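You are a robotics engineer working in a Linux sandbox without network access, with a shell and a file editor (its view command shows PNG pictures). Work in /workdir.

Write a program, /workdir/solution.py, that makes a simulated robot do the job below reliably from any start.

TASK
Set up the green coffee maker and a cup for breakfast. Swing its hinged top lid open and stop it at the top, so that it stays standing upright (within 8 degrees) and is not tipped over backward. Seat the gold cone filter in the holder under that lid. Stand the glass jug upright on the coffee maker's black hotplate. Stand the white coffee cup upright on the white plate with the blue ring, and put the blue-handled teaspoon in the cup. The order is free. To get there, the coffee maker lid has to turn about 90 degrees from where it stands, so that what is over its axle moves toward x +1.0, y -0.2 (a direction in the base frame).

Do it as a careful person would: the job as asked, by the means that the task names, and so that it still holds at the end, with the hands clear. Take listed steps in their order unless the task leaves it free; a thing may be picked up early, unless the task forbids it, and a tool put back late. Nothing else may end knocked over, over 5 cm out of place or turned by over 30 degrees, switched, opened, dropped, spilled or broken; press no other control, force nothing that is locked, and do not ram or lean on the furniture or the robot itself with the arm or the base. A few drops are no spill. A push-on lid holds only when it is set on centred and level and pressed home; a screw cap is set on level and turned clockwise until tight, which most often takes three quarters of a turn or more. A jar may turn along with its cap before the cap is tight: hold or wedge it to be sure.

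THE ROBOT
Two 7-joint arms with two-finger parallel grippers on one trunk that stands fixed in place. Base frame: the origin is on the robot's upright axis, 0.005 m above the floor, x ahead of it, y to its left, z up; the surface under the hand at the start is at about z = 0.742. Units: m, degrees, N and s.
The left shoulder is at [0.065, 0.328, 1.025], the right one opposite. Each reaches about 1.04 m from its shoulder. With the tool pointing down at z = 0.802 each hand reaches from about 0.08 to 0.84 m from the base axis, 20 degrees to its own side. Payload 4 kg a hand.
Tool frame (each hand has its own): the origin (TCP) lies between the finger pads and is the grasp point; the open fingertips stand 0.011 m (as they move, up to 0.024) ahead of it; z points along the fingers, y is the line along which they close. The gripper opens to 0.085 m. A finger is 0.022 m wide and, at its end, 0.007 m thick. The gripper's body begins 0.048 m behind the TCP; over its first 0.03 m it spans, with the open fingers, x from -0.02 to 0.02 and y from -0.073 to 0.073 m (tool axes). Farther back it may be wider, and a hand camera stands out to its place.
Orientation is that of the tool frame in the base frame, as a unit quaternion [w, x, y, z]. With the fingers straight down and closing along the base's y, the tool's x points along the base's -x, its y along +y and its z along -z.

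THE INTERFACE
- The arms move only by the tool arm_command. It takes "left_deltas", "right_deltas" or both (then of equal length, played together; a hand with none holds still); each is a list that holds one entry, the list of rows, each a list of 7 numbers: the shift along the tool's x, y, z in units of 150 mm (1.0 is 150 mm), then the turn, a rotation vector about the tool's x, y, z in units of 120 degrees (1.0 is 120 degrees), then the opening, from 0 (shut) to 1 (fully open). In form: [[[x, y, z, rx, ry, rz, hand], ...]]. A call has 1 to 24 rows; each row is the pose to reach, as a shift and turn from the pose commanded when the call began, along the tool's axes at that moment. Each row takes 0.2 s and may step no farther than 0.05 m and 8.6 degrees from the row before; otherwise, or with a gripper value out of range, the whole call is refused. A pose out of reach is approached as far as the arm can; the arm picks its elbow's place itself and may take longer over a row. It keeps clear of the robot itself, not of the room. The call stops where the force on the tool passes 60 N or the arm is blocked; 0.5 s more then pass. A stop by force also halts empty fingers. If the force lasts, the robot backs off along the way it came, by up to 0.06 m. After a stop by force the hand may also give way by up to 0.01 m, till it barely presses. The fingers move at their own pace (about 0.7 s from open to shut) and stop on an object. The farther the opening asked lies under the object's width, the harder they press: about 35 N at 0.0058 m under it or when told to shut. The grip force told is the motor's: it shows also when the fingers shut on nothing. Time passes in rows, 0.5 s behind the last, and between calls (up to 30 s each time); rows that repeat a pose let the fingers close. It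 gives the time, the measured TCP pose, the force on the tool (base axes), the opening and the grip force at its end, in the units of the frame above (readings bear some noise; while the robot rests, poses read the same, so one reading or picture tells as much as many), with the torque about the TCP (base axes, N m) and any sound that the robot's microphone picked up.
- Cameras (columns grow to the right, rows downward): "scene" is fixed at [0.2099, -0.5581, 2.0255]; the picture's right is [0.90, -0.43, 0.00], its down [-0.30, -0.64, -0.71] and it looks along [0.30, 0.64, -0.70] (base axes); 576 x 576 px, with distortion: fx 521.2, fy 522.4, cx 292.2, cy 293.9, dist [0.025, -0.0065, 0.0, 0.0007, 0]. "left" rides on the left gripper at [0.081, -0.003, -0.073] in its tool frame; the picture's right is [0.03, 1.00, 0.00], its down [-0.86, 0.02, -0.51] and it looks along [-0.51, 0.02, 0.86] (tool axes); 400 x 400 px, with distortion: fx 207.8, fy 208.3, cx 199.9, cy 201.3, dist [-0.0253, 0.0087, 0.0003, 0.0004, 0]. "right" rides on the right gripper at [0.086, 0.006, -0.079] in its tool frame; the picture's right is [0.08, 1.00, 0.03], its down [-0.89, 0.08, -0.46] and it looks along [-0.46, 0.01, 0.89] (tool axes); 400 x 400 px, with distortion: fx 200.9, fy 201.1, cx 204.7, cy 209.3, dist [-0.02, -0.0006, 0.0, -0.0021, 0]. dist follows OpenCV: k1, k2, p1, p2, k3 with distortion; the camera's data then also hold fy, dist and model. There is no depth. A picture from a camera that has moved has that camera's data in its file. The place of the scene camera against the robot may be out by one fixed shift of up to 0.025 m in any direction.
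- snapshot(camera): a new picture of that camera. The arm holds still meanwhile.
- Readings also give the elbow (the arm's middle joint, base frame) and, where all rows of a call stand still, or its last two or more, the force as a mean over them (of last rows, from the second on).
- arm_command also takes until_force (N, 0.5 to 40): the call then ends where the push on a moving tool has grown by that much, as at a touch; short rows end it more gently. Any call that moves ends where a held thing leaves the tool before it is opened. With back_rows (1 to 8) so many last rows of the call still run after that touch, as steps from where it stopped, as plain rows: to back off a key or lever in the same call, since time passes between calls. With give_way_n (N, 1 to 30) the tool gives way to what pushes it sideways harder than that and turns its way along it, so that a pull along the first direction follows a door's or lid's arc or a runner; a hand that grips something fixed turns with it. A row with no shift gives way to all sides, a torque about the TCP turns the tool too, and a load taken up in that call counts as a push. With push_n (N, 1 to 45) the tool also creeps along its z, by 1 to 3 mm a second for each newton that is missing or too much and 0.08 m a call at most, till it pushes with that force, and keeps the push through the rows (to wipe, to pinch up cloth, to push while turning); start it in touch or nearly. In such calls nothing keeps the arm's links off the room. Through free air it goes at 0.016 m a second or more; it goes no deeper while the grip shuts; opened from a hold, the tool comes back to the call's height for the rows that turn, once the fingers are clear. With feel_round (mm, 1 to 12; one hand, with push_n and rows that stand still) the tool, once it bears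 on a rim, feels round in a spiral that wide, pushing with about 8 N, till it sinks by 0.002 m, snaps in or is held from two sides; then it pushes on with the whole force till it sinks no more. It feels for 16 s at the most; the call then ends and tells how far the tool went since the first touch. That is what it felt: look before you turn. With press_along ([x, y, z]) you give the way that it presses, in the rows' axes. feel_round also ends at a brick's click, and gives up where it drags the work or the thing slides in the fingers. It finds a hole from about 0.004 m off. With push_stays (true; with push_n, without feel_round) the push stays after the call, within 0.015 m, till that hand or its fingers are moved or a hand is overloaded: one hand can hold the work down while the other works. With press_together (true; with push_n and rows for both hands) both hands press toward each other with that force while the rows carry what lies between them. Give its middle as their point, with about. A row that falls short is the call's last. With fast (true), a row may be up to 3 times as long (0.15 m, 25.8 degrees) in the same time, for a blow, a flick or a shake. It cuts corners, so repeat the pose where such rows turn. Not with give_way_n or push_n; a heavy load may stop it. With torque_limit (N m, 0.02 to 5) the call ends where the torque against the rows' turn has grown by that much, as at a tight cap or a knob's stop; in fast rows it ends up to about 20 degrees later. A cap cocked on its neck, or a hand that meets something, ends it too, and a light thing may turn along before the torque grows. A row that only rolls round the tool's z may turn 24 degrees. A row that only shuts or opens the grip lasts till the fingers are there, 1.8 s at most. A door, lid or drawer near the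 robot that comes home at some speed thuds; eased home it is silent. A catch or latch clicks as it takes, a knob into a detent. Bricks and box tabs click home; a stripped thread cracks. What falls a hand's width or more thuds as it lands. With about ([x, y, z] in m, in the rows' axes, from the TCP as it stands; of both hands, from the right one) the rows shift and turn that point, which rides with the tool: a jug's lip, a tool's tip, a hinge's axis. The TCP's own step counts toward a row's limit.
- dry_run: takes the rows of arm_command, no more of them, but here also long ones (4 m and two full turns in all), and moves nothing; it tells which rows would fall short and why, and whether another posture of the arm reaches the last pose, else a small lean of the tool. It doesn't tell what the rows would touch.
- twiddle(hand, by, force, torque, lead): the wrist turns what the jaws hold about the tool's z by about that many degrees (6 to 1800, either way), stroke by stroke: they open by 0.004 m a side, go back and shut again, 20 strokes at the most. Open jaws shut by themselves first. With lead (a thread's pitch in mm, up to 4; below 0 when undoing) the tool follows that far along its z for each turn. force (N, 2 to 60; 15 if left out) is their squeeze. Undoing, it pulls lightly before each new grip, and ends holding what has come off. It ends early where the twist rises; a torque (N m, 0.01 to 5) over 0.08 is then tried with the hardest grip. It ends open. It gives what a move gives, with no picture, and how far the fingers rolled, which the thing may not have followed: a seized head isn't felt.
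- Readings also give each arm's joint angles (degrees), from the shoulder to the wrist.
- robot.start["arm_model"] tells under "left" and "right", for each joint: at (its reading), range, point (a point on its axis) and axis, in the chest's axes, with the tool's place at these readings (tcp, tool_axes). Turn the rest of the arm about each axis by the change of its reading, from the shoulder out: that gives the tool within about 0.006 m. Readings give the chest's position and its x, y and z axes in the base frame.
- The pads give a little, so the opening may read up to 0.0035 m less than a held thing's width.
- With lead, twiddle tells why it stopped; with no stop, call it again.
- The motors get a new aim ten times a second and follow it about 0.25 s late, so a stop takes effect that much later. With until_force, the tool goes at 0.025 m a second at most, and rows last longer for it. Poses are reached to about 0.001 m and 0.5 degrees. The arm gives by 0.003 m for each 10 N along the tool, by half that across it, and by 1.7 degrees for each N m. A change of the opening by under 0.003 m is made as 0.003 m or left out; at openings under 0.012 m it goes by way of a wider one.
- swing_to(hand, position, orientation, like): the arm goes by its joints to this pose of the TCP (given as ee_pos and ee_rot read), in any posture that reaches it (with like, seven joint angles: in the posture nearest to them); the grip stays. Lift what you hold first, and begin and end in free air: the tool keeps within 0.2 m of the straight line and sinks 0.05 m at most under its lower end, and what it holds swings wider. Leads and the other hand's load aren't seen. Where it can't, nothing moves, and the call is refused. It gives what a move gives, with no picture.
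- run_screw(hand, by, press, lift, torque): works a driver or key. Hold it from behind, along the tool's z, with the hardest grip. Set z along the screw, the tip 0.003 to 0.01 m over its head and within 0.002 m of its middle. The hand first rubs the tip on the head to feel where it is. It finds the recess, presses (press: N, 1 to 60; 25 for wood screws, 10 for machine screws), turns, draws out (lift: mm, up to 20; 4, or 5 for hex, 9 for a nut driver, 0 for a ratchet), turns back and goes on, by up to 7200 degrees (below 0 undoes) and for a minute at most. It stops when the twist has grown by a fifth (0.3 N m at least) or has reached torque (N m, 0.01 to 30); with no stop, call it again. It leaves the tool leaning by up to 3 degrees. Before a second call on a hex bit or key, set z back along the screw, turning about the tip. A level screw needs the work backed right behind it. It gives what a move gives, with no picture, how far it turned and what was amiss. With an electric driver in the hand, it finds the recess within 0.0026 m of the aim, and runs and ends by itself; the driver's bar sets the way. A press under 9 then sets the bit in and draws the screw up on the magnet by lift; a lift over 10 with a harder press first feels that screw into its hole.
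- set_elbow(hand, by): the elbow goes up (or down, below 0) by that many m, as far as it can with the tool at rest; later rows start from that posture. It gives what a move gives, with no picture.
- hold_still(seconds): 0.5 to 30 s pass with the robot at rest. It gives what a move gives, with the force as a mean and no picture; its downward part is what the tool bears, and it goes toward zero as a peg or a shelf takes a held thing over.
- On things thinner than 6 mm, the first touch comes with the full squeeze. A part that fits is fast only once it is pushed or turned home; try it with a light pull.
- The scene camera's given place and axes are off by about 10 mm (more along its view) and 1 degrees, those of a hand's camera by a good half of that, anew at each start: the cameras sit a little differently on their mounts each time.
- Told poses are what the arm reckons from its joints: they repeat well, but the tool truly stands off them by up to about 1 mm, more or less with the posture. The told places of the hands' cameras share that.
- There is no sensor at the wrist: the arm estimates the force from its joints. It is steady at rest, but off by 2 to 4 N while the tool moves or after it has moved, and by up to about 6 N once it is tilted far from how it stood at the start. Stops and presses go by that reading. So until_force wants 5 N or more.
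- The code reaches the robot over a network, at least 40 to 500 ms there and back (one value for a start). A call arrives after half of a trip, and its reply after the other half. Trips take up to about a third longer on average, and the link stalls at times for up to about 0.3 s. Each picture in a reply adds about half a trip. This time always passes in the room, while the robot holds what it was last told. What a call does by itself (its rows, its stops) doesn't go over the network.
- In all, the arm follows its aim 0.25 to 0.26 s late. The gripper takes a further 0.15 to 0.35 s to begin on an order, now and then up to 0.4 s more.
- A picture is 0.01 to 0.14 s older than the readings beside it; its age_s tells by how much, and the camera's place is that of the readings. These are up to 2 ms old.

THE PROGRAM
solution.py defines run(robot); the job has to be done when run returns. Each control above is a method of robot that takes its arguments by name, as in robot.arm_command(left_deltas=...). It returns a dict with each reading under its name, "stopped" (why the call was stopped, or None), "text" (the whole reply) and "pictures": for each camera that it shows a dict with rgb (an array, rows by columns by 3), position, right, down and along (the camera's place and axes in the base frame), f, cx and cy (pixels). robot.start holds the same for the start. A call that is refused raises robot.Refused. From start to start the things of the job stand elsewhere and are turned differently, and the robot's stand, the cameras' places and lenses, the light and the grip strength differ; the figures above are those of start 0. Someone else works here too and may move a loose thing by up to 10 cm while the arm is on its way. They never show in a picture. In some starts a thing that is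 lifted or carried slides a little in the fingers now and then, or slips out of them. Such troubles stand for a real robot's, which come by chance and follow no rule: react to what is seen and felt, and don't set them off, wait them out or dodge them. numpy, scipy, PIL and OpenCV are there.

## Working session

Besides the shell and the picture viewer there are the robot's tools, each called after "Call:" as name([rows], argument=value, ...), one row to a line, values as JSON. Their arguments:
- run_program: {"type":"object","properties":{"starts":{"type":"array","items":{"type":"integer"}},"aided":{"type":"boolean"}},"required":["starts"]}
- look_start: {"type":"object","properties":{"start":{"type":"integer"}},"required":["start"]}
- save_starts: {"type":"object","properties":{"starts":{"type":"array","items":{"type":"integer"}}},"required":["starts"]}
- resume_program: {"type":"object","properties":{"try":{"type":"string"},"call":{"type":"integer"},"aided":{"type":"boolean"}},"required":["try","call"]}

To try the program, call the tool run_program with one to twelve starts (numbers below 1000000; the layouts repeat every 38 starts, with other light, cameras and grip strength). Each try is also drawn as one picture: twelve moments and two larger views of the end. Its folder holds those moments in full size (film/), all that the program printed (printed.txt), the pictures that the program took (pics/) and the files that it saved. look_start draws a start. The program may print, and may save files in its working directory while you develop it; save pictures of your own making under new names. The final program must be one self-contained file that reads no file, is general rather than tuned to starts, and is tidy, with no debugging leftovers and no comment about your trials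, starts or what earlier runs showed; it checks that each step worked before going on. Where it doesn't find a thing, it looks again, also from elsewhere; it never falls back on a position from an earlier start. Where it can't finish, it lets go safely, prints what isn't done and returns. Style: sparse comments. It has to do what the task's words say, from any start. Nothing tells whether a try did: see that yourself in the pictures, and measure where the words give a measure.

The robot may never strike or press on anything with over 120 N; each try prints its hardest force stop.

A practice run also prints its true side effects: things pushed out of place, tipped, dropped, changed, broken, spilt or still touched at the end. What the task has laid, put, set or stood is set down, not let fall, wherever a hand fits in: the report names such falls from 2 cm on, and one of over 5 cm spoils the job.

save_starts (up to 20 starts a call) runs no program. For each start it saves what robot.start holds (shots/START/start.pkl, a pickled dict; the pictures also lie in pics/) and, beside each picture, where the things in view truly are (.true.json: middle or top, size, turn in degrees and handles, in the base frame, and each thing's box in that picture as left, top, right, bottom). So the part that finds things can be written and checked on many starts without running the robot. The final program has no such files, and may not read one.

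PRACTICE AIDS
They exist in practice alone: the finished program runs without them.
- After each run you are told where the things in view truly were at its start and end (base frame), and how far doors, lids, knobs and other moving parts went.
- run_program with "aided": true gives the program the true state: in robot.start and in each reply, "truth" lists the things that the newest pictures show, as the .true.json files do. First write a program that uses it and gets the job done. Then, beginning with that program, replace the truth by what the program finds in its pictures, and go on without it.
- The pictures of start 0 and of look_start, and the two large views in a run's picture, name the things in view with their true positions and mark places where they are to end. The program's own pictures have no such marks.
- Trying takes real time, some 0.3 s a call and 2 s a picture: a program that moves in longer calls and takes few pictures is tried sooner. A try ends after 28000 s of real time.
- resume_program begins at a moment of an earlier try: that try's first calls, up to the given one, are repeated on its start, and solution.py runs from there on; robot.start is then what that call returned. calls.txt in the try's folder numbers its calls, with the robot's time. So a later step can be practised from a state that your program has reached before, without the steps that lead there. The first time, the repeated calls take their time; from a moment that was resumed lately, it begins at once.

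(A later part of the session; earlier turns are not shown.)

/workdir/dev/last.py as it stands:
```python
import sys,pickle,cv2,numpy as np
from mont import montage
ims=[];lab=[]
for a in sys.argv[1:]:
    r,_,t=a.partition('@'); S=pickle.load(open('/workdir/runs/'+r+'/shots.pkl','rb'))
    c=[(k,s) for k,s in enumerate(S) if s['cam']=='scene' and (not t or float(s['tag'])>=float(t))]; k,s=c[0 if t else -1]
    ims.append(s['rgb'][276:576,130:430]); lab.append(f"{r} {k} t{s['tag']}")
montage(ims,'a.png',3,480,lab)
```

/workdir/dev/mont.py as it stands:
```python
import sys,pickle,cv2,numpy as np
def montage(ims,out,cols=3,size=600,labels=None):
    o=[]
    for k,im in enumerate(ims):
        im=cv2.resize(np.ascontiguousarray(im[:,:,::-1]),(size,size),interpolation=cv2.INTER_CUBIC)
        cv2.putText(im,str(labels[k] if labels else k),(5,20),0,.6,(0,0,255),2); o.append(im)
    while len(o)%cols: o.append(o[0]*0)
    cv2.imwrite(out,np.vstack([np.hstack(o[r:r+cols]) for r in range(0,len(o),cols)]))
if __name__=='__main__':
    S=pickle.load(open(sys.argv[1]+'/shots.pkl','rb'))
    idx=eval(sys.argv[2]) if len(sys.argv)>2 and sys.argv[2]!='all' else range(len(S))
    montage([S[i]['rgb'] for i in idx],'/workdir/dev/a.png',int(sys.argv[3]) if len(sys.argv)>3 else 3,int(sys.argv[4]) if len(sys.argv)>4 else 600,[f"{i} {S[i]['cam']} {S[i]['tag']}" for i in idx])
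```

Call:
run_program(starts=[29,31,33,34,36,37], aided=true)

```text
start 29: the program ran to its end; ended at 1168 s after 544 calls; force stops 0; side effects: coffee cup1 tipped; picture: runs/016_start29/film.png
truly, at the start (base frame, m): coffee maker lid middle [0.672, 0.044, 1.214], turned to -0.0 degrees (shut 0.0, open 100.0); coffee filter middle [0.406, -0.192, 0.955], turned -17.0 degrees; coffee jug middle [0.439, 0.218, 0.97], turned 104.0 degrees; coffee maker hotplate top [0.623, 0.051, 0.931], turned -99.0 degrees; coffee cup middle [0.592, -0.115, 0.929], turned 173.0 degrees; side plate middle [0.414, -0.011, 0.912], turned -110.0 degrees; teaspoon middle [0.553, -0.175, 0.905], turned 156.0 degrees; coffee cup1 top [0.606, -0.116, 0.905], turned 173.0 degrees; hob plus key middle [0.397, 0.39, 0.873], slid to -0.0 (shut 0.0, open 0.002); hob minus key middle [0.401, 0.44, 0.873], slid to -0.0 (shut 0.0, open 0.002); small front ring key middle [0.409, 0.529, 0.873], slid to -0.0 (shut 0.0, open 0.002); large back ring key middle [0.414, 0.591, 0.873], slid to -0.0 (shut 0.0, open 0.002); oven temperature dial middle [0.333, 0.432, 0.769], turned to 0.0 degrees (shut 0.0, open 300.0); washing-up liquid cap middle [0.753, -0.239, 1.083], turned -119.0 degrees; small back ring key middle [0.419, 0.653, 0.873], slid to -0.0 (shut 0.0, open 0.002); tap spout middle [0.692, -0.565, 0.993], turned to 0.0 degrees (shut -20.0, open 75.0)
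truly, at the end (base frame, m): coffee maker lid middle [0.802, 0.024, 1.344], turned to 89.6 degrees (shut 0.0, open 100.0); coffee filter middle [0.541, -0.626, 0.792], turned 144.0 degrees; coffee jug middle [0.608, 0.073, 1.0], turned 127.0 degrees; coffee maker hotplate top [0.623, 0.051, 0.931], turned -99.0 degrees; coffee cup middle [0.475, -0.115, 0.925], turned -143.0 degrees; side plate middle [0.414, -0.011, 0.912], turned -110.0 degrees; teaspoon middle [0.555, -0.175, 0.905], turned 156.0 degrees; coffee cup1 top [0.476, -0.087, 0.921], turned -143.0 degrees; hob plus key middle [0.397, 0.39, 0.873], slid to -0.0 (shut 0.0, open 0.002); hob minus key middle [0.401, 0.44, 0.873], slid to -0.0 (shut 0.0, open 0.002)
truly, parts that move: coffee maker lid turns from 0 (shut) to 100 (open) degrees: -0 at the start, -0 to 89.6 on the way, 89.6 at the end; hob plus key slides from 0 (shut) to 2 (open) mm: -0 at the start, -0 to -0 on the way, -0 at the end; hob minus key slides from 0 (shut) to 2 (open) mm: -0 at the start, -0 to -0 on the way, -0 at the end; small front ring key slides from 0 (shut) to 2 (open) mm: -0 at the start, -0 to -0 on the way, -0 at the end; large back ring key slides from 0 (shut) to 2 (open) mm: -0 at the start, -0 to -0 on the way, -0 at the end; oven temperature dial turns from 0 (shut) to 300 (open) degrees: 0 at the start, 0 to 0 on the way, 0 at the end; small back ring key slides from 0 (shut) to 2 (open) mm: -0 at the start, -0 to -0 on the way, -0 at the end; tap spout turns from -20 (shut) to 75 (open) degrees: 0 at the start, 0 to 0 on the way, 0 at the end
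86 jug: dropped for the test
270 filter: dropped for the test
373 filter: the filter is not made out
509 cup: dropped for the test
612 cup: no hand can take it from where it is
722 filter: the filter is not made out
837 cup: no hand can take it from where it is
947 filter: the filter is not made out
1056 cup: no hand can take it from where it is
1166 Not done: the filter is to sit in its holder; the cup is to stand on the plate; the spoon is to be in the cup

start 31: the program ran to its end; ended at 820 s after 429 calls; force stops 0; side effects: none; picture: runs/016_start31/film.png
truly, at the start (base frame, m): coffee maker lid middle [0.666, 0.142, 1.212], turned to -0.0 degrees (shut 0.0, open 100.0); coffee filter middle [0.38, -0.104, 0.952], turned 174.0 degrees; coffee jug middle [0.437, 0.257, 0.968], turned -13.0 degrees; coffee maker hotplate top [0.617, 0.144, 0.928], turned -93.0 degrees; coffee cup middle [0.636, -0.038, 0.925], turned 107.0 degrees; side plate middle [0.392, 0.08, 0.908], turned -111.0 degrees; teaspoon middle [0.671, -0.144, 0.902], turned -8.0 degrees; coffee cup1 top [0.64, -0.05, 0.902], turned 107.0 degrees; hob plus key middle [0.358, 0.459, 0.87], slid to -0.0 (shut 0.0, open 0.002); hob minus key middle [0.356, 0.509, 0.87], slid to -0.0 (shut 0.0, open 0.002); coffee maker switch middle [0.535, 0.096, 0.914], turned to -10.0 degrees (shut -10.0, open 10.0); small front ring key middle [0.354, 0.598, 0.87], slid to -0.0 (shut 0.0, open 0.002); coffee maker middle [0.666, 0.142, 1.051], turned -93.0 degrees; oven temperature dial middle [0.289, 0.493, 0.766], turned to 0.0 degrees (shut 0.0, open 300.0); large back ring key middle [0.353, 0.66, 0.87], slid to -0.0 (shut 0.0, open 0.002); tap spout middle [0.749,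 -0.461, 0.991], turned to 0.0 degrees (shut -20.0, open 75.0)
truly, at the end (base frame, m): coffee maker lid middle [0.798, 0.136, 1.342], turned to 89.6 degrees (shut 0.0, open 100.0); coffee filter middle [0.616, 0.145, 1.144], turned -45.0 degrees; filter holder top [0.613, 0.145, 1.09], turned -93.0 degrees; coffee jug middle [0.606, 0.167, 0.998], turned 118.0 degrees; coffee maker hotplate top [0.617, 0.144, 0.928], turned -93.0 degrees; coffee cup middle [0.387, 0.091, 0.933], turned 114.0 degrees; side plate middle [0.392, 0.08, 0.908], turned -111.0 degrees; teaspoon middle [0.368, 0.093, 0.961], turned -28.0 degrees; coffee cup1 top [0.392, 0.079, 0.91], turned 114.0 degrees; hob plus key middle [0.358, 0.459, 0.87], slid to -0.0 (shut 0.0, open 0.002); hob minus key middle [0.356, 0.509, 0.87], slid to -0.0 (shut 0.0, open 0.002)
truly, parts that move: coffee maker lid turns from 0 (shut) to 100 (open) degrees: -0 at the start, -0 to 89.6 on the way, 89.6 at the end; hob plus key slides from 0 (shut) to 2 (open) mm: -0 at the start, -0 to -0 on the way, -0 at the end; hob minus key slides from 0 (shut) to 2 (open) mm: -0 at the start, -0 to -0 on the way, -0 at the end; coffee maker switch turns from -10 (shut) to 10 (open) degrees: -10 at the start, -10 to -10 on the way, -10 at the end; small front ring key slides from 0 (shut) to 2 (open) mm: -0 at the start, -0 to -0 on the way, -0 at the end; oven temperature dial turns from 0 (shut) to 300 (open) degrees: 0 at the start, 0 to 0 on the way, 0 at the end; large back ring key slides from 0 (shut) to 2 (open) mm: -0 at the start, -0 to -0 on the way, -0 at the end; tap spout turns from -20 (shut) to 75 (open) degrees: 0 at the start, 0 to 0 on the way, 0 at the end
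134 jug: dropped for the test
278 filter: dropped for the test
320 filter: it is no longer as it was
355 filter: it is no longer as it was
388 filter: it is no longer as it was
496 cup: dropped for the test
584 spoon: dropped for the test
685 filter: it has slipped out of the fingers
699 filter: no free way for the left arm
705 filter: no free way for the left arm
818 All done.

start 33: the program ran to its end; ended at 342 s after 217 calls; force stops 0; side effects: none; picture: runs/016_start33/film.png
truly, at the start (base frame, m): coffee maker lid middle [0.698, 0.102, 1.221], turned to -0.0 degrees (shut 0.0, open 100.0); coffee filter middle [0.425, -0.169, 0.962], turned 66.0 degrees; coffee jug middle [0.466, 0.219, 0.977], turned -8.0 degrees; coffee maker hotplate top [0.649, 0.101, 0.938], turned -90.0 degrees; coffee cup middle [0.691, -0.051, 0.937], turned -8.0 degrees; side plate middle [0.42, 0.043, 0.919], turned 9.0 degrees; teaspoon middle [0.645, -0.162, 0.912], turned -178.0 degrees; coffee cup1 top [0.676, -0.049, 0.912], turned -8.0 degrees; hob plus key middle [0.374, 0.403, 0.88], slid to -0.0 (shut 0.0, open 0.002); hob minus key middle [0.371, 0.453, 0.88], slid to -0.0 (shut 0.0, open 0.002); small front ring key middle [0.364, 0.542, 0.88], slid to -0.0 (shut 0.0, open 0.002); large back ring key middle [0.36, 0.603, 0.88], slid to -0.0 (shut 0.0, open 0.002); oven temperature dial middle [0.304, 0.434, 0.776], turned to 0.0 degrees (shut 0.0, open 300.0); coffee maker switch middle [0.569, 0.049, 0.923], turned to -10.0 degrees (shut -10.0, open 10.0); small back ring key middle [0.356, 0.665, 0.88], slid to -0.0 (shut 0.0, open 0.002); coffee maker middle [0.698, 0.101, 1.06], turned -90.0 degrees
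truly, at the end (base frame, m): coffee maker lid middle [0.831, 0.102, 1.352], turned to 89.9 degrees (shut 0.0, open 100.0); coffee filter middle [0.277, -0.498, 0.052], turned -77.0 degrees; coffee jug middle [0.63, 0.12, 1.007], turned 136.0 degrees; coffee maker hotplate top [0.649, 0.101, 0.938], turned -90.0 degrees; coffee cup middle [0.691, -0.051, 0.937], turned -8.0 degrees; side plate middle [0.42, 0.043, 0.919], turned 9.0 degrees; teaspoon middle [0.644, -0.166, 0.912], turned -173.0 degrees; coffee cup1 top [0.676, -0.049, 0.912], turned -8.0 degrees; coffee maker switch middle [0.569, 0.049, 0.923], turned to -10.0 degrees (shut -10.0, open 10.0); utensil drawer middle [0.573, 0.042, 0.78], slid to 0.0 (shut 0.0, open 0.384); coffee maker middle [0.698, 0.101, 1.06], turned -90.0 degrees; washing-up liquid bottle middle [0.802, -0.167, 0.994], turned -130.0 degrees; washing-up liquid cap middle [0.802, -0.167, 1.09], turned -130.0 degrees; kitchen roll middle [0.828, -0.063, 1.019], turned -122.0 degrees; hob plus key middle [0.374, 0.403, 0.88], slid to -0.0 (shut 0.0, open 0.002)
truly, parts that move: coffee maker lid turns from 0 (shut) to 100 (open) degrees: -0 at the start, -0 to 89.9 on the way, 89.9 at the end; hob plus key slides from 0 (shut) to 2 (open) mm: -0 at the start, -0 to -0 on the way, -0 at the end; hob minus key slides from 0 (shut) to 2 (open) mm: -0 at the start, -0 to -0 on the way, -0 at the end; small front ring key slides from 0 (shut) to 2 (open) mm: -0 at the start, -0 to -0 on the way, -0 at the end; large back ring key slides from 0 (shut) to 2 (open) mm: -0 at the start, -0 to -0 on the way, -0 at the end; oven temperature dial turns from 0 (shut) to 300 (open) degrees: 0 at the start, 0 to 0 on the way, 0 at the end; coffee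 maker switch turns from -10 (shut) to 10 (open) degrees: -10 at the start, -10 to -10 on the way, -10 at the end; small back ring key slides from 0 (shut) to 2 (open) mm: -0 at the start, -0 to -0 on the way, -0 at the end
66 jug: the jug has been moved
131 jug: dropped for the test
240 filter: dropped for the test
260 filter: it is no longer as it was
286 filter: the fingers close to 0.059 m instead of 0.069 m
304 filter: it is no longer as it was
341 filter: it has slipped out of the fingers
342 Cannot go on: no free way for the right arm
342 Cannot go on: no free way for the right arm
342 Not done: the filter is to sit in its holder; the cup is to stand on the plate; the spoon is to be in the cup

start 34: the program ran to its end; ended at 569 s after 297 calls; force stops 0; side effects: none; picture: runs/016_start34/film.png
truly, at the start (base frame, m): coffee maker lid middle [0.657, -0.001, 1.216], turned to -0.0 degrees (shut 0.0, open 100.0); coffee filter middle [0.418, -0.209, 0.957], turned 177.0 degrees; coffee jug middle [0.438, 0.146, 0.972], turned -14.0 degrees; coffee maker hotplate top [0.608, 0.006, 0.933], turned -99.0 degrees; coffee cup middle [0.629, -0.151, 0.932], turned -47.0 degrees; side plate middle [0.399, -0.032, 0.914], turned -100.0 degrees; teaspoon middle [0.617, -0.249, 0.907], turned -3.0 degrees; coffee cup1 top [0.619, -0.141, 0.907], turned -47.0 degrees; hob plus key middle [0.384, 0.347, 0.875], slid to -0.0 (shut 0.0, open 0.002); hob minus key middle [0.388, 0.397, 0.875], slid to -0.0 (shut 0.0, open 0.002); small front ring key middle [0.396, 0.485, 0.875], slid to -0.0 (shut 0.0, open 0.002); large back ring key middle [0.401, 0.547, 0.875], slid to -0.0 (shut 0.0, open 0.002); oven temperature dial middle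 [0.32, 0.389, 0.771], turned to 0.0 degrees (shut 0.0, open 300.0); small back ring key middle [0.406, 0.609, 0.875], slid to -0.0 (shut 0.0, open 0.002); coffee maker switch middle [0.521, -0.033, 0.918], turned to -10.0 degrees (shut -10.0, open 10.0); washing-up liquid cap middle [0.774, -0.287, 1.085], turned -95.0 degrees
truly, at the end (base frame, m): coffee maker lid middle [0.788, -0.021, 1.346], turned to 89.9 degrees (shut 0.0, open 100.0); coffee filter middle [0.608, 0.006, 1.149], turned 150.0 degrees; coffee jug middle [0.59, 0.029, 1.002], turned 126.0 degrees; coffee maker hotplate top [0.608, 0.006, 0.933], turned -99.0 degrees; coffee cup middle [0.409, -0.036, 0.941], turned -6.0 degrees; side plate middle [0.399, -0.032, 0.914], turned -99.0 degrees; teaspoon middle [0.367, -0.014, 0.973], turned -39.0 degrees; coffee cup1 top [0.395, -0.035, 0.916], turned -6.0 degrees; hob plus key middle [0.384, 0.347, 0.875], slid to -0.0 (shut 0.0, open 0.002); hob minus key middle [0.388, 0.397, 0.875], slid to -0.0 (shut 0.0, open 0.002); small front ring key middle [0.396, 0.485, 0.875], slid to -0.0 (shut 0.0, open 0.002); large back ring key middle [0.401, 0.547, 0.875], slid to -0.0 (shut 0.0, open 0.002)
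truly, parts that move: coffee maker lid turns from 0 (shut) to 100 (open) degrees: -0 at the start, -0 to 89.9 on the way, 89.9 at the end; hob plus key slides from 0 (shut) to 2 (open) mm: -0 at the start, -0 to -0 on the way, -0 at the end; hob minus key slides from 0 (shut) to 2 (open) mm: -0 at the start, -0 to -0 on the way, -0 at the end; small front ring key slides from 0 (shut) to 2 (open) mm: -0 at the start, -0 to -0 on the way, -0 at the end; large back ring key slides from 0 (shut) to 2 (open) mm: -0 at the start, -0 to -0 on the way, -0 at the end; oven temperature dial turns from 0 (shut) to 300 (open) degrees: 0 at the start, 0 to 0 on the way, 0 at the end; small back ring key slides from 0 (shut) to 2 (open) mm: -0 at the start, -0 to -0 on the way, -0 at the end; coffee maker switch turns from -10 (shut) to 10 (open) degrees: -10 at the start, -10 to -10 on the way, -10 at the end
137 jug: dropped for the test
256 filter: the filter has been moved
295 filter: dropped for the test
400 cup: dropped for the test
416 cup: it is no longer as it was
510 spoon: dropped for the test
567 All done.

start 36: the program ran to its end; ended at 1011 s after 581 calls; force stops 0; side effects: none; picture: runs/016_start36/film.png
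truly, at the start (base frame, m): coffee maker lid middle [0.644, 0.088, 1.216], turned to -0.0 degrees (shut 0.0, open 100.0); coffee filter middle [0.371, -0.144, 0.956], turned 81.0 degrees; coffee jug middle [0.4, 0.253, 0.972], turned -11.0 degrees; coffee maker hotplate top [0.595, 0.096, 0.932], turned -99.0 degrees; coffee cup middle [0.606, -0.068, 0.928], turned 69.0 degrees; side plate middle [0.383, 0.072, 0.912], turned -78.0 degrees; teaspoon middle [0.577, -0.177, 0.906], turned -173.0 degrees; coffee cup1 top [0.602, -0.08, 0.906], turned 69.0 degrees; hob plus key middle [0.373, 0.437, 0.875], slid to -0.0 (shut 0.0, open 0.002); hob minus key middle [0.377, 0.487, 0.875], slid to -0.0 (shut 0.0, open 0.002); small front ring key middle [0.385, 0.576, 0.875], slid to -0.0 (shut 0.0, open 0.002); tap spout middle [0.659, -0.521, 0.995], turned to 0.0 degrees (shut -20.0, open 75.0); coffee maker switch middle [0.508, 0.057, 0.918], turned to -10.0 degrees (shut -10.0, open 10.0); oven temperature dial middle [0.309, 0.479, 0.77], turned to 0.0 degrees (shut 0.0, open 300.0); large back ring key middle [0.391, 0.637, 0.875], slid to -0.0 (shut 0.0, open 0.002); coffee maker middle [0.644, 0.088, 1.055], turned -99.0 degrees
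truly, at the end (base frame, m): coffee maker lid middle [0.777, 0.068, 1.346], turned to 89.6 degrees (shut 0.0, open 100.0); coffee filter middle [0.293, -0.096, 0.946], turned -31.0 degrees; coffee jug middle [0.583, 0.119, 1.002], turned 126.0 degrees; coffee maker hotplate top [0.598, 0.1, 0.932], turned -100.0 degrees; coffee cup middle [0.383, 0.087, 0.936], turned 66.0 degrees; side plate middle [0.38, 0.075, 0.912], turned -78.0 degrees; teaspoon middle [0.403, 0.081, 0.963], turned -165.0 degrees; coffee cup1 top [0.378, 0.076, 0.914], turned 66.0 degrees; hob plus key middle [0.373, 0.437, 0.875], slid to -0.0 (shut 0.0, open 0.002); hob minus key middle [0.377, 0.487, 0.875], slid to -0.0 (shut 0.0, open 0.002); small front ring key middle [0.385, 0.576, 0.875], slid to -0.0 (shut 0.0, open 0.002); tap spout middle [0.659, -0.521, 0.995], turned to 0.0 degrees (shut -20.0, open 75.0)
truly, parts that move: coffee maker lid turns from 0 (shut) to 100 (open) degrees: -0 at the start, -0 to 89.6 on the way, 89.6 at the end; hob plus key slides from 0 (shut) to 2 (open) mm: -0 at the start, -0 to -0 on the way, -0 at the end; hob minus key slides from 0 (shut) to 2 (open) mm: -0 at the start, -0 to -0 on the way, -0 at the end; small front ring key slides from 0 (shut) to 2 (open) mm: -0 at the start, -0 to -0 on the way, -0 at the end; tap spout turns from -20 (shut) to 75 (open) degrees: 0 at the start, 0 to 0 on the way, 0 at the end; coffee maker switch turns from -10 (shut) to 10 (open) degrees: -10 at the start, -10 to -10 on the way, -10 at the end; oven temperature dial turns from 0 (shut) to 300 (open) degrees: 0 at the start, 0 to 0 on the way, 0 at the end; large back ring key slides from 0 (shut) to 2 (open) mm: -0 at the start, -0 to -0 on the way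, -0 at the end
126 jug: dropped for the test
256 filter: dropped for the test
288 filter: the fingers close to 0.059 m instead of 0.069 m
322 filter: the fingers close to 0.058 m instead of 0.069 m
357 filter: the fingers close to 0.058 m instead of 0.069 m
396 filter: it has slipped out of the fingers
405 cup: no hand can take it from where it is
485 filter: the fingers close to 0.058 m instead of 0.069 m
527 filter: it has slipped out of the fingers
560 filter: the fingers close to 0.061 m instead of 0.069 m
584 filter: the arm has come in a posture that cannot go on
626 cup: dropped for the test
708 spoon: dropped for the test
718 spoon: no hand can take it from where it is
750 filter: there is no way on from here
834 filter: the fingers close to 0.058 m instead of 0.069 m
867 filter: the fingers close to 0.058 m instead of 0.069 m
1010 Not done: the filter is to sit in its holder

start 37: the program ran to its end; ended at 506 s after 340 calls; force stops 0; side effects: none; picture: runs/016_start37/film.png
truly, at the start (base frame, m): coffee maker lid middle [0.684, 0.002, 1.21], turned to -0.0 degrees (shut 0.0, open 100.0); coffee filter middle [0.438, -0.211, 0.95], turned -94.0 degrees; coffee jug middle [0.448, 0.148, 0.966], turned 2.0 degrees; coffee maker hotplate top [0.635, 0.009, 0.926], turned -99.0 degrees; coffee cup middle [0.607, -0.152, 0.925], turned 12.0 degrees; side plate middle [0.441, -0.026, 0.907], turned -93.0 degrees; teaspoon middle [0.595, -0.246, 0.9], turned 5.0 degrees; hob plus key middle [0.409, 0.348, 0.868], slid to -0.0 (shut 0.0, open 0.002); hob minus key middle [0.413, 0.398, 0.868], slid to -0.0 (shut 0.0, open 0.002); small front ring key middle [0.421, 0.487, 0.868], slid to -0.0 (shut 0.0, open 0.002);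 large back ring key middle [0.425, 0.549, 0.868], slid to -0.0 (shut 0.0, open 0.002); oven temperature dial middle [0.345, 0.39, 0.764], turned to 0.0 degrees (shut 0.0, open 300.0); small back ring key middle [0.43, 0.611, 0.868], slid to -0.0 (shut 0.0, open 0.002); coffee maker switch middle [0.548, -0.031, 0.912], turned to -10.0 degrees (shut -10.0, open 10.0); large front ring key middle [0.435, 0.672, 0.868], slid to -0.0 (shut 0.0, open 0.002); timer plus key middle [0.364, 0.541, 0.748], slid to -0.0 (shut 0.0, open 0.003)
truly, at the end (base frame, m): coffee maker lid middle [0.815, -0.018, 1.34], turned to 89.8 degrees (shut 0.0, open 100.0); coffee filter middle [0.635, 0.009, 1.142], turned 135.0 degrees; coffee jug middle [0.619, 0.03, 0.996], turned 126.0 degrees; coffee maker hotplate top [0.635, 0.009, 0.926], turned -99.0 degrees; coffee cup middle [0.455, -0.025, 0.933], turned 5.0 degrees; side plate middle [0.441, -0.026, 0.907], turned -93.0 degrees; teaspoon middle [0.422, -0.009, 0.963], turned -44.0 degrees; coffee cup1 top [0.441, -0.026, 0.909], turned 5.0 degrees; hob plus key middle [0.409, 0.348, 0.868], slid to -0.0 (shut 0.0, open 0.002); hob minus key middle [0.413, 0.398, 0.868], slid to -0.0 (shut 0.0, open 0.002); small front ring key middle [0.421, 0.487, 0.868], slid to -0.0 (shut 0.0, open 0.002)
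truly, parts that move: coffee maker lid turns from 0 (shut) to 100 (open) degrees: -0 at the start, -0 to 89.8 on the way, 89.8 at the end; hob plus key slides from 0 (shut) to 2 (open) mm: -0 at the start, -0 to -0 on the way, -0 at the end; hob minus key slides from 0 (shut) to 2 (open) mm: -0 at the start, -0 to -0 on the way, -0 at the end; small front ring key slides from 0 (shut) to 2 (open) mm: -0 at the start, -0 to -0 on the way, -0 at the end; large back ring key slides from 0 (shut) to 2 (open) mm: -0 at the start, -0 to -0 on the way, -0 at the end; oven temperature dial turns from 0 (shut) to 300 (open) degrees: 0 at the start, 0 to 0 on the way, 0 at the end; small back ring key slides from 0 (shut) to 2 (open) mm: -0 at the start, -0 to -0 on the way, -0 at the end; coffee maker switch turns from -10 (shut) to 10 (open) degrees: -10 at the start, -10 to -10 on the way, -10 at the end
113 jug: dropped for the test
213 filter: the filter has been moved
240 filter: dropped for the test
358 cup: dropped for the test
461 spoon: dropped for the test
506 All done.
```

```bash
cd /workdir/runs; f(){ awk -v a=$2 -v b=$3 '$1>a && $1<b' 016_start$1/log.txt | grep "DROP\|TRUE\|!!\|grip . 0 \|held\|fil.*t[0-9]" | sed 's/coffee //; s/  */ /g; s/mak.*fil/fil/; s/ cup .*spo.*//' | cut -c1-110; }; echo 31; f 31 270 392; f 31 655 800; echo 33; f 33 230 345; echo 36; f 36 250 400; cd ../dev; python last.py 016_start29@600 016_start31@290 016_start33@245 016_start36@260 016_start36@715 016_start36
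```

```text
31
 273.0 DROP filter [ 0.409 -0.073 0.177] 0.34210526315789475
 278.3 !! filter: dropped for the test
 293.4 TRUE filter [0.518, 0.008, 0.942] 116.0 72 0.843
 293.4 see 51-53 fil 0.65 e3 t74
 312.6 see 54-56 fil 0.65 e4 t74
 317.3 see 57-57 fil 0.54 e2 t74 0.5s
 320.5 see 58-58 fil 0.51 e3 t71 0.4s
 320.5 !! filter: it is no longer as it was
 332.1 see 59-61 fil 0.67 e2 t73
 347.2 see 62-64 fil 0.64 e3 t74
 352.2 see 65-65 fil 0.53 e3 t74 0.5s
 355.4 see 66-66 fil 0.51 e2 t71 0.4s
 355.4 !! filter: it is no longer as it was
 367.4 see 67-69 fil 0.67 e2 t73
 367.4 plan filter ('right', np.float64(1.1), [-21.0, 54.0, -88.0, 89.0, 45.0, 67.0, 160.0]) 0.2s
 367.4 plan filter ('right', np.float64(1.9), [-39.0, 23.0, -74.0, 112.0, -1.0, 23.0, 35.0]) 0.6s
 383.1 see 70-72 fil 0.66 e2 t73
 387.9 see 73-73 fil 0.75 e3 t71 0.0s
 387.9 !! filter: it is no longer as it was
 661.1 see 126-128 fil 0.66 e2 t71
 665.7 see 129-129 fil 0.65 e5 t72 0.0s
 668.3 see 130-130 fil 0.63 e7 t71 0.0s
 671.2 grip r 0 0.0714 
 676.4 TRUE filter [0.384, -0.109, 0.952] -50.0 71 0.852
 676.4 held filter sup 0.29 mm 2.1 deg 6.3 e 9 > 7
 683.3 move r [0.4037, -0.0705, 0.9277] off 1.3 F [-1.2, -1.9, 0.8] w 0.0589 6 the held thing left the tool; t
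 685.4 !! filter: it has slipped out of the fingers
 693.2 TRUE filter [0.383, -0.123, 0.943] -48.0 70 0.843
 693.2 see 134-136 fil 0.76 e2 t70
 693.2 plan filter ('left', np.float64(0.1), [64.0, 2.0, 18.0, 120.0, -35.0, 18.0, 43.0]) 0.7s
 699.0 !! filter: no free way for the left arm
 699.0 see 137-139 fil 0.76 e2 t70
 699.0 plan filter ('left', np.float64(0.1), [64.0, 2.0, 18.0, 120.0, -34.0, 18.0, 43.0]) 0.8s
 705.1 !! filter: no free way for the left arm
 705.1 see 140-142 fil 0.76 e2 t71
 705.1 plan filter ('right', np.float64(2.3), [22.0, 27.0, 36.0, 91.0, -45.0, 101.0, 140.0]) 0.1s
 726.6 see 143-145 fil 0.76 e2 t71
 731.5 see 146-146 fil 0.77 e2 t71 0.1s
 734.3 see 147-147 fil 0.70 e2 t72 0.1s
 737.5 grip l 0 0.0061 
 744.4 TRUE filter [0.389, -0.113, 0.965] -60.0 2 0.909
 744.4 held filter sup 0.65 mm 1.3 deg 0.4 e 2 > 1
 765.9 TRUE filter [0.388, -0.114, 0.952] -59.0 0 0.898
 765.9 see 151-153 fil 0.78 e1
 765.9 plan filter ('left', np.float64(0.1), [60.0, 3.0, 12.0, 119.0, -29.0, 16.0, 36.0]) 0.4s
 775.1 see 154-156 fil 0.88 e1 cup? 0.00 e3 spo? 0.00 e2 t56 1.5s
 786.5 grip l 0 0.0061 
 795.3 TRUE filter [0.616, 0.146, 1.279] -44.0 0 1.225
 795.3 held filter sup 0.90 mm 1.2 deg 0.4 e 1 > 2
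33
 232.7 grip r 0 0.0059 
 235.7 DROP filter [ 0.441 -0.151 0.155] 0.28695652173913044
 240.2 !! filter: dropped for the test
 244.1 TRUE filter [0.534, -0.066, 0.952] 114.0 70 0.853
 244.1 see 58-60 fil 0.67 e3 t71
 256.0 see 61-63 fil 0.69 e3 t72
 259.8 see 64-64 fil 0.63 e3 t72 0.1s
 259.8 !! filter: it is no longer as it was
 267.0 see 65-67 fil 0.69 e4 t71
 275.6 see 68-70 fil 0.72 e4 t72
 279.6 see 71-71 fil 0.65 e2 t72 0.1s
 281.5 see 72-72 fil 0.57 e4 t70 0.1s
 284.3 grip r 0 0.0592 
 286.3 !! filter: the fingers close to 0.059 m instead of 0.069 m
 293.7 TRUE filter [0.535, -0.036, 0.952] 112.0 70 0.853
 293.7 see 73-75 fil 0.64 e3 t71
 303.5 see 76-78 fil 0.72 e5 t71
 303.5 !! filter: it is no longer as it was
 312.9 see 79-81 fil 0.64 e3 t71
 323.2 see 82-84 fil 0.69 e2 t72
 326.1 see 85-85 fil 0.74 e3 t71 0.1s
 327.8 see 86-86 fil 0.56 e3 t70 0.1s
 330.1 grip r 0 0.0636 
 338.4 move r [0.4615, -0.1136, 0.957] off 1.2 F [1.7, -0.6, 0.4] w 0.0469 the held thing left the tool; the c
 340.9 !! filter: it has slipped out of the fingers
 342.4 !! Cannot go on: no free way for the right arm
 342.4 !! Cannot go on: no free way for the right arm
 342.4 !! Not done: the filter is to sit in its holder; the
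36
 250.4 DROP filter [ 0.37 -0.143 0.12 ] 0.21238938053097345
 255.6 !! filter: dropped for the test
 260.0 TRUE filter [0.43, -0.072, 0.947] 114.0 70 0.847
 260.0 see 51-53 fil 0.66 e1 t72
 276.3 see 54-56 fil 0.65 e3 t71
 281.0 see 57-57 fil 0.40 e4 t71 0.3s
 283.5 see 58-58 fil 0.88 e10 t68 0.0s
 286.0 grip r 0 0.0589 
 288.2 !! filter: the fingers close to 0.059 m instead of 0.069 m
 298.3 TRUE filter [0.452, -0.065, 0.947] 116.0 70 0.847
 298.3 see 59-61 fil 0.67 e1 t72
 310.9 see 62-64 fil 0.65 e2 t71
 315.8 see 65-65 fil 0.38 e3 t70 0.2s
 318.4 see 66-66 fil 0.88 e11 t67 0.0s
 320.5 grip r 0 0.0584 
 322.5 !! filter: the fingers close to 0.058 m instead of 0.069 m
 332.6 TRUE filter [0.477, -0.062, 0.947] 114.0 70 0.85
 332.6 see 67-69 fil 0.72 e1 t72
 345.8 see 70-72 fil 0.68 e3 t72
 349.9 see 73-73 fil 0.66 e1 t72 0.1s
 352.4 see 74-74 fil 0.59 e4 t70 0.1s
 354.9 grip r 0 0.0579 
 357.1 !! filter: the fingers close to 0.058 m instead of 0.069 m
 364.7 TRUE filter [0.491, -0.043, 0.947] 108.0 70 0.847
 364.7 see 75-77 fil 0.70 e1 t72
 380.1 see 78-80 fil 0.70 e3 t71
 384.7 see 81-81 fil 0.36 e4 t70 0.3s
 387.2 see 82-82 fil 0.87 e11 t67 0.0s
 390.1 grip r 0 0.0627 
 393.3 move r [0.469, -0.0669, 0.9669] off 5.7 F [-0.2, 0.0, 0.0] w 0.0 the held thing left the tool; the comm
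 395.9 !! filter: it has slipped out of the fingers
```

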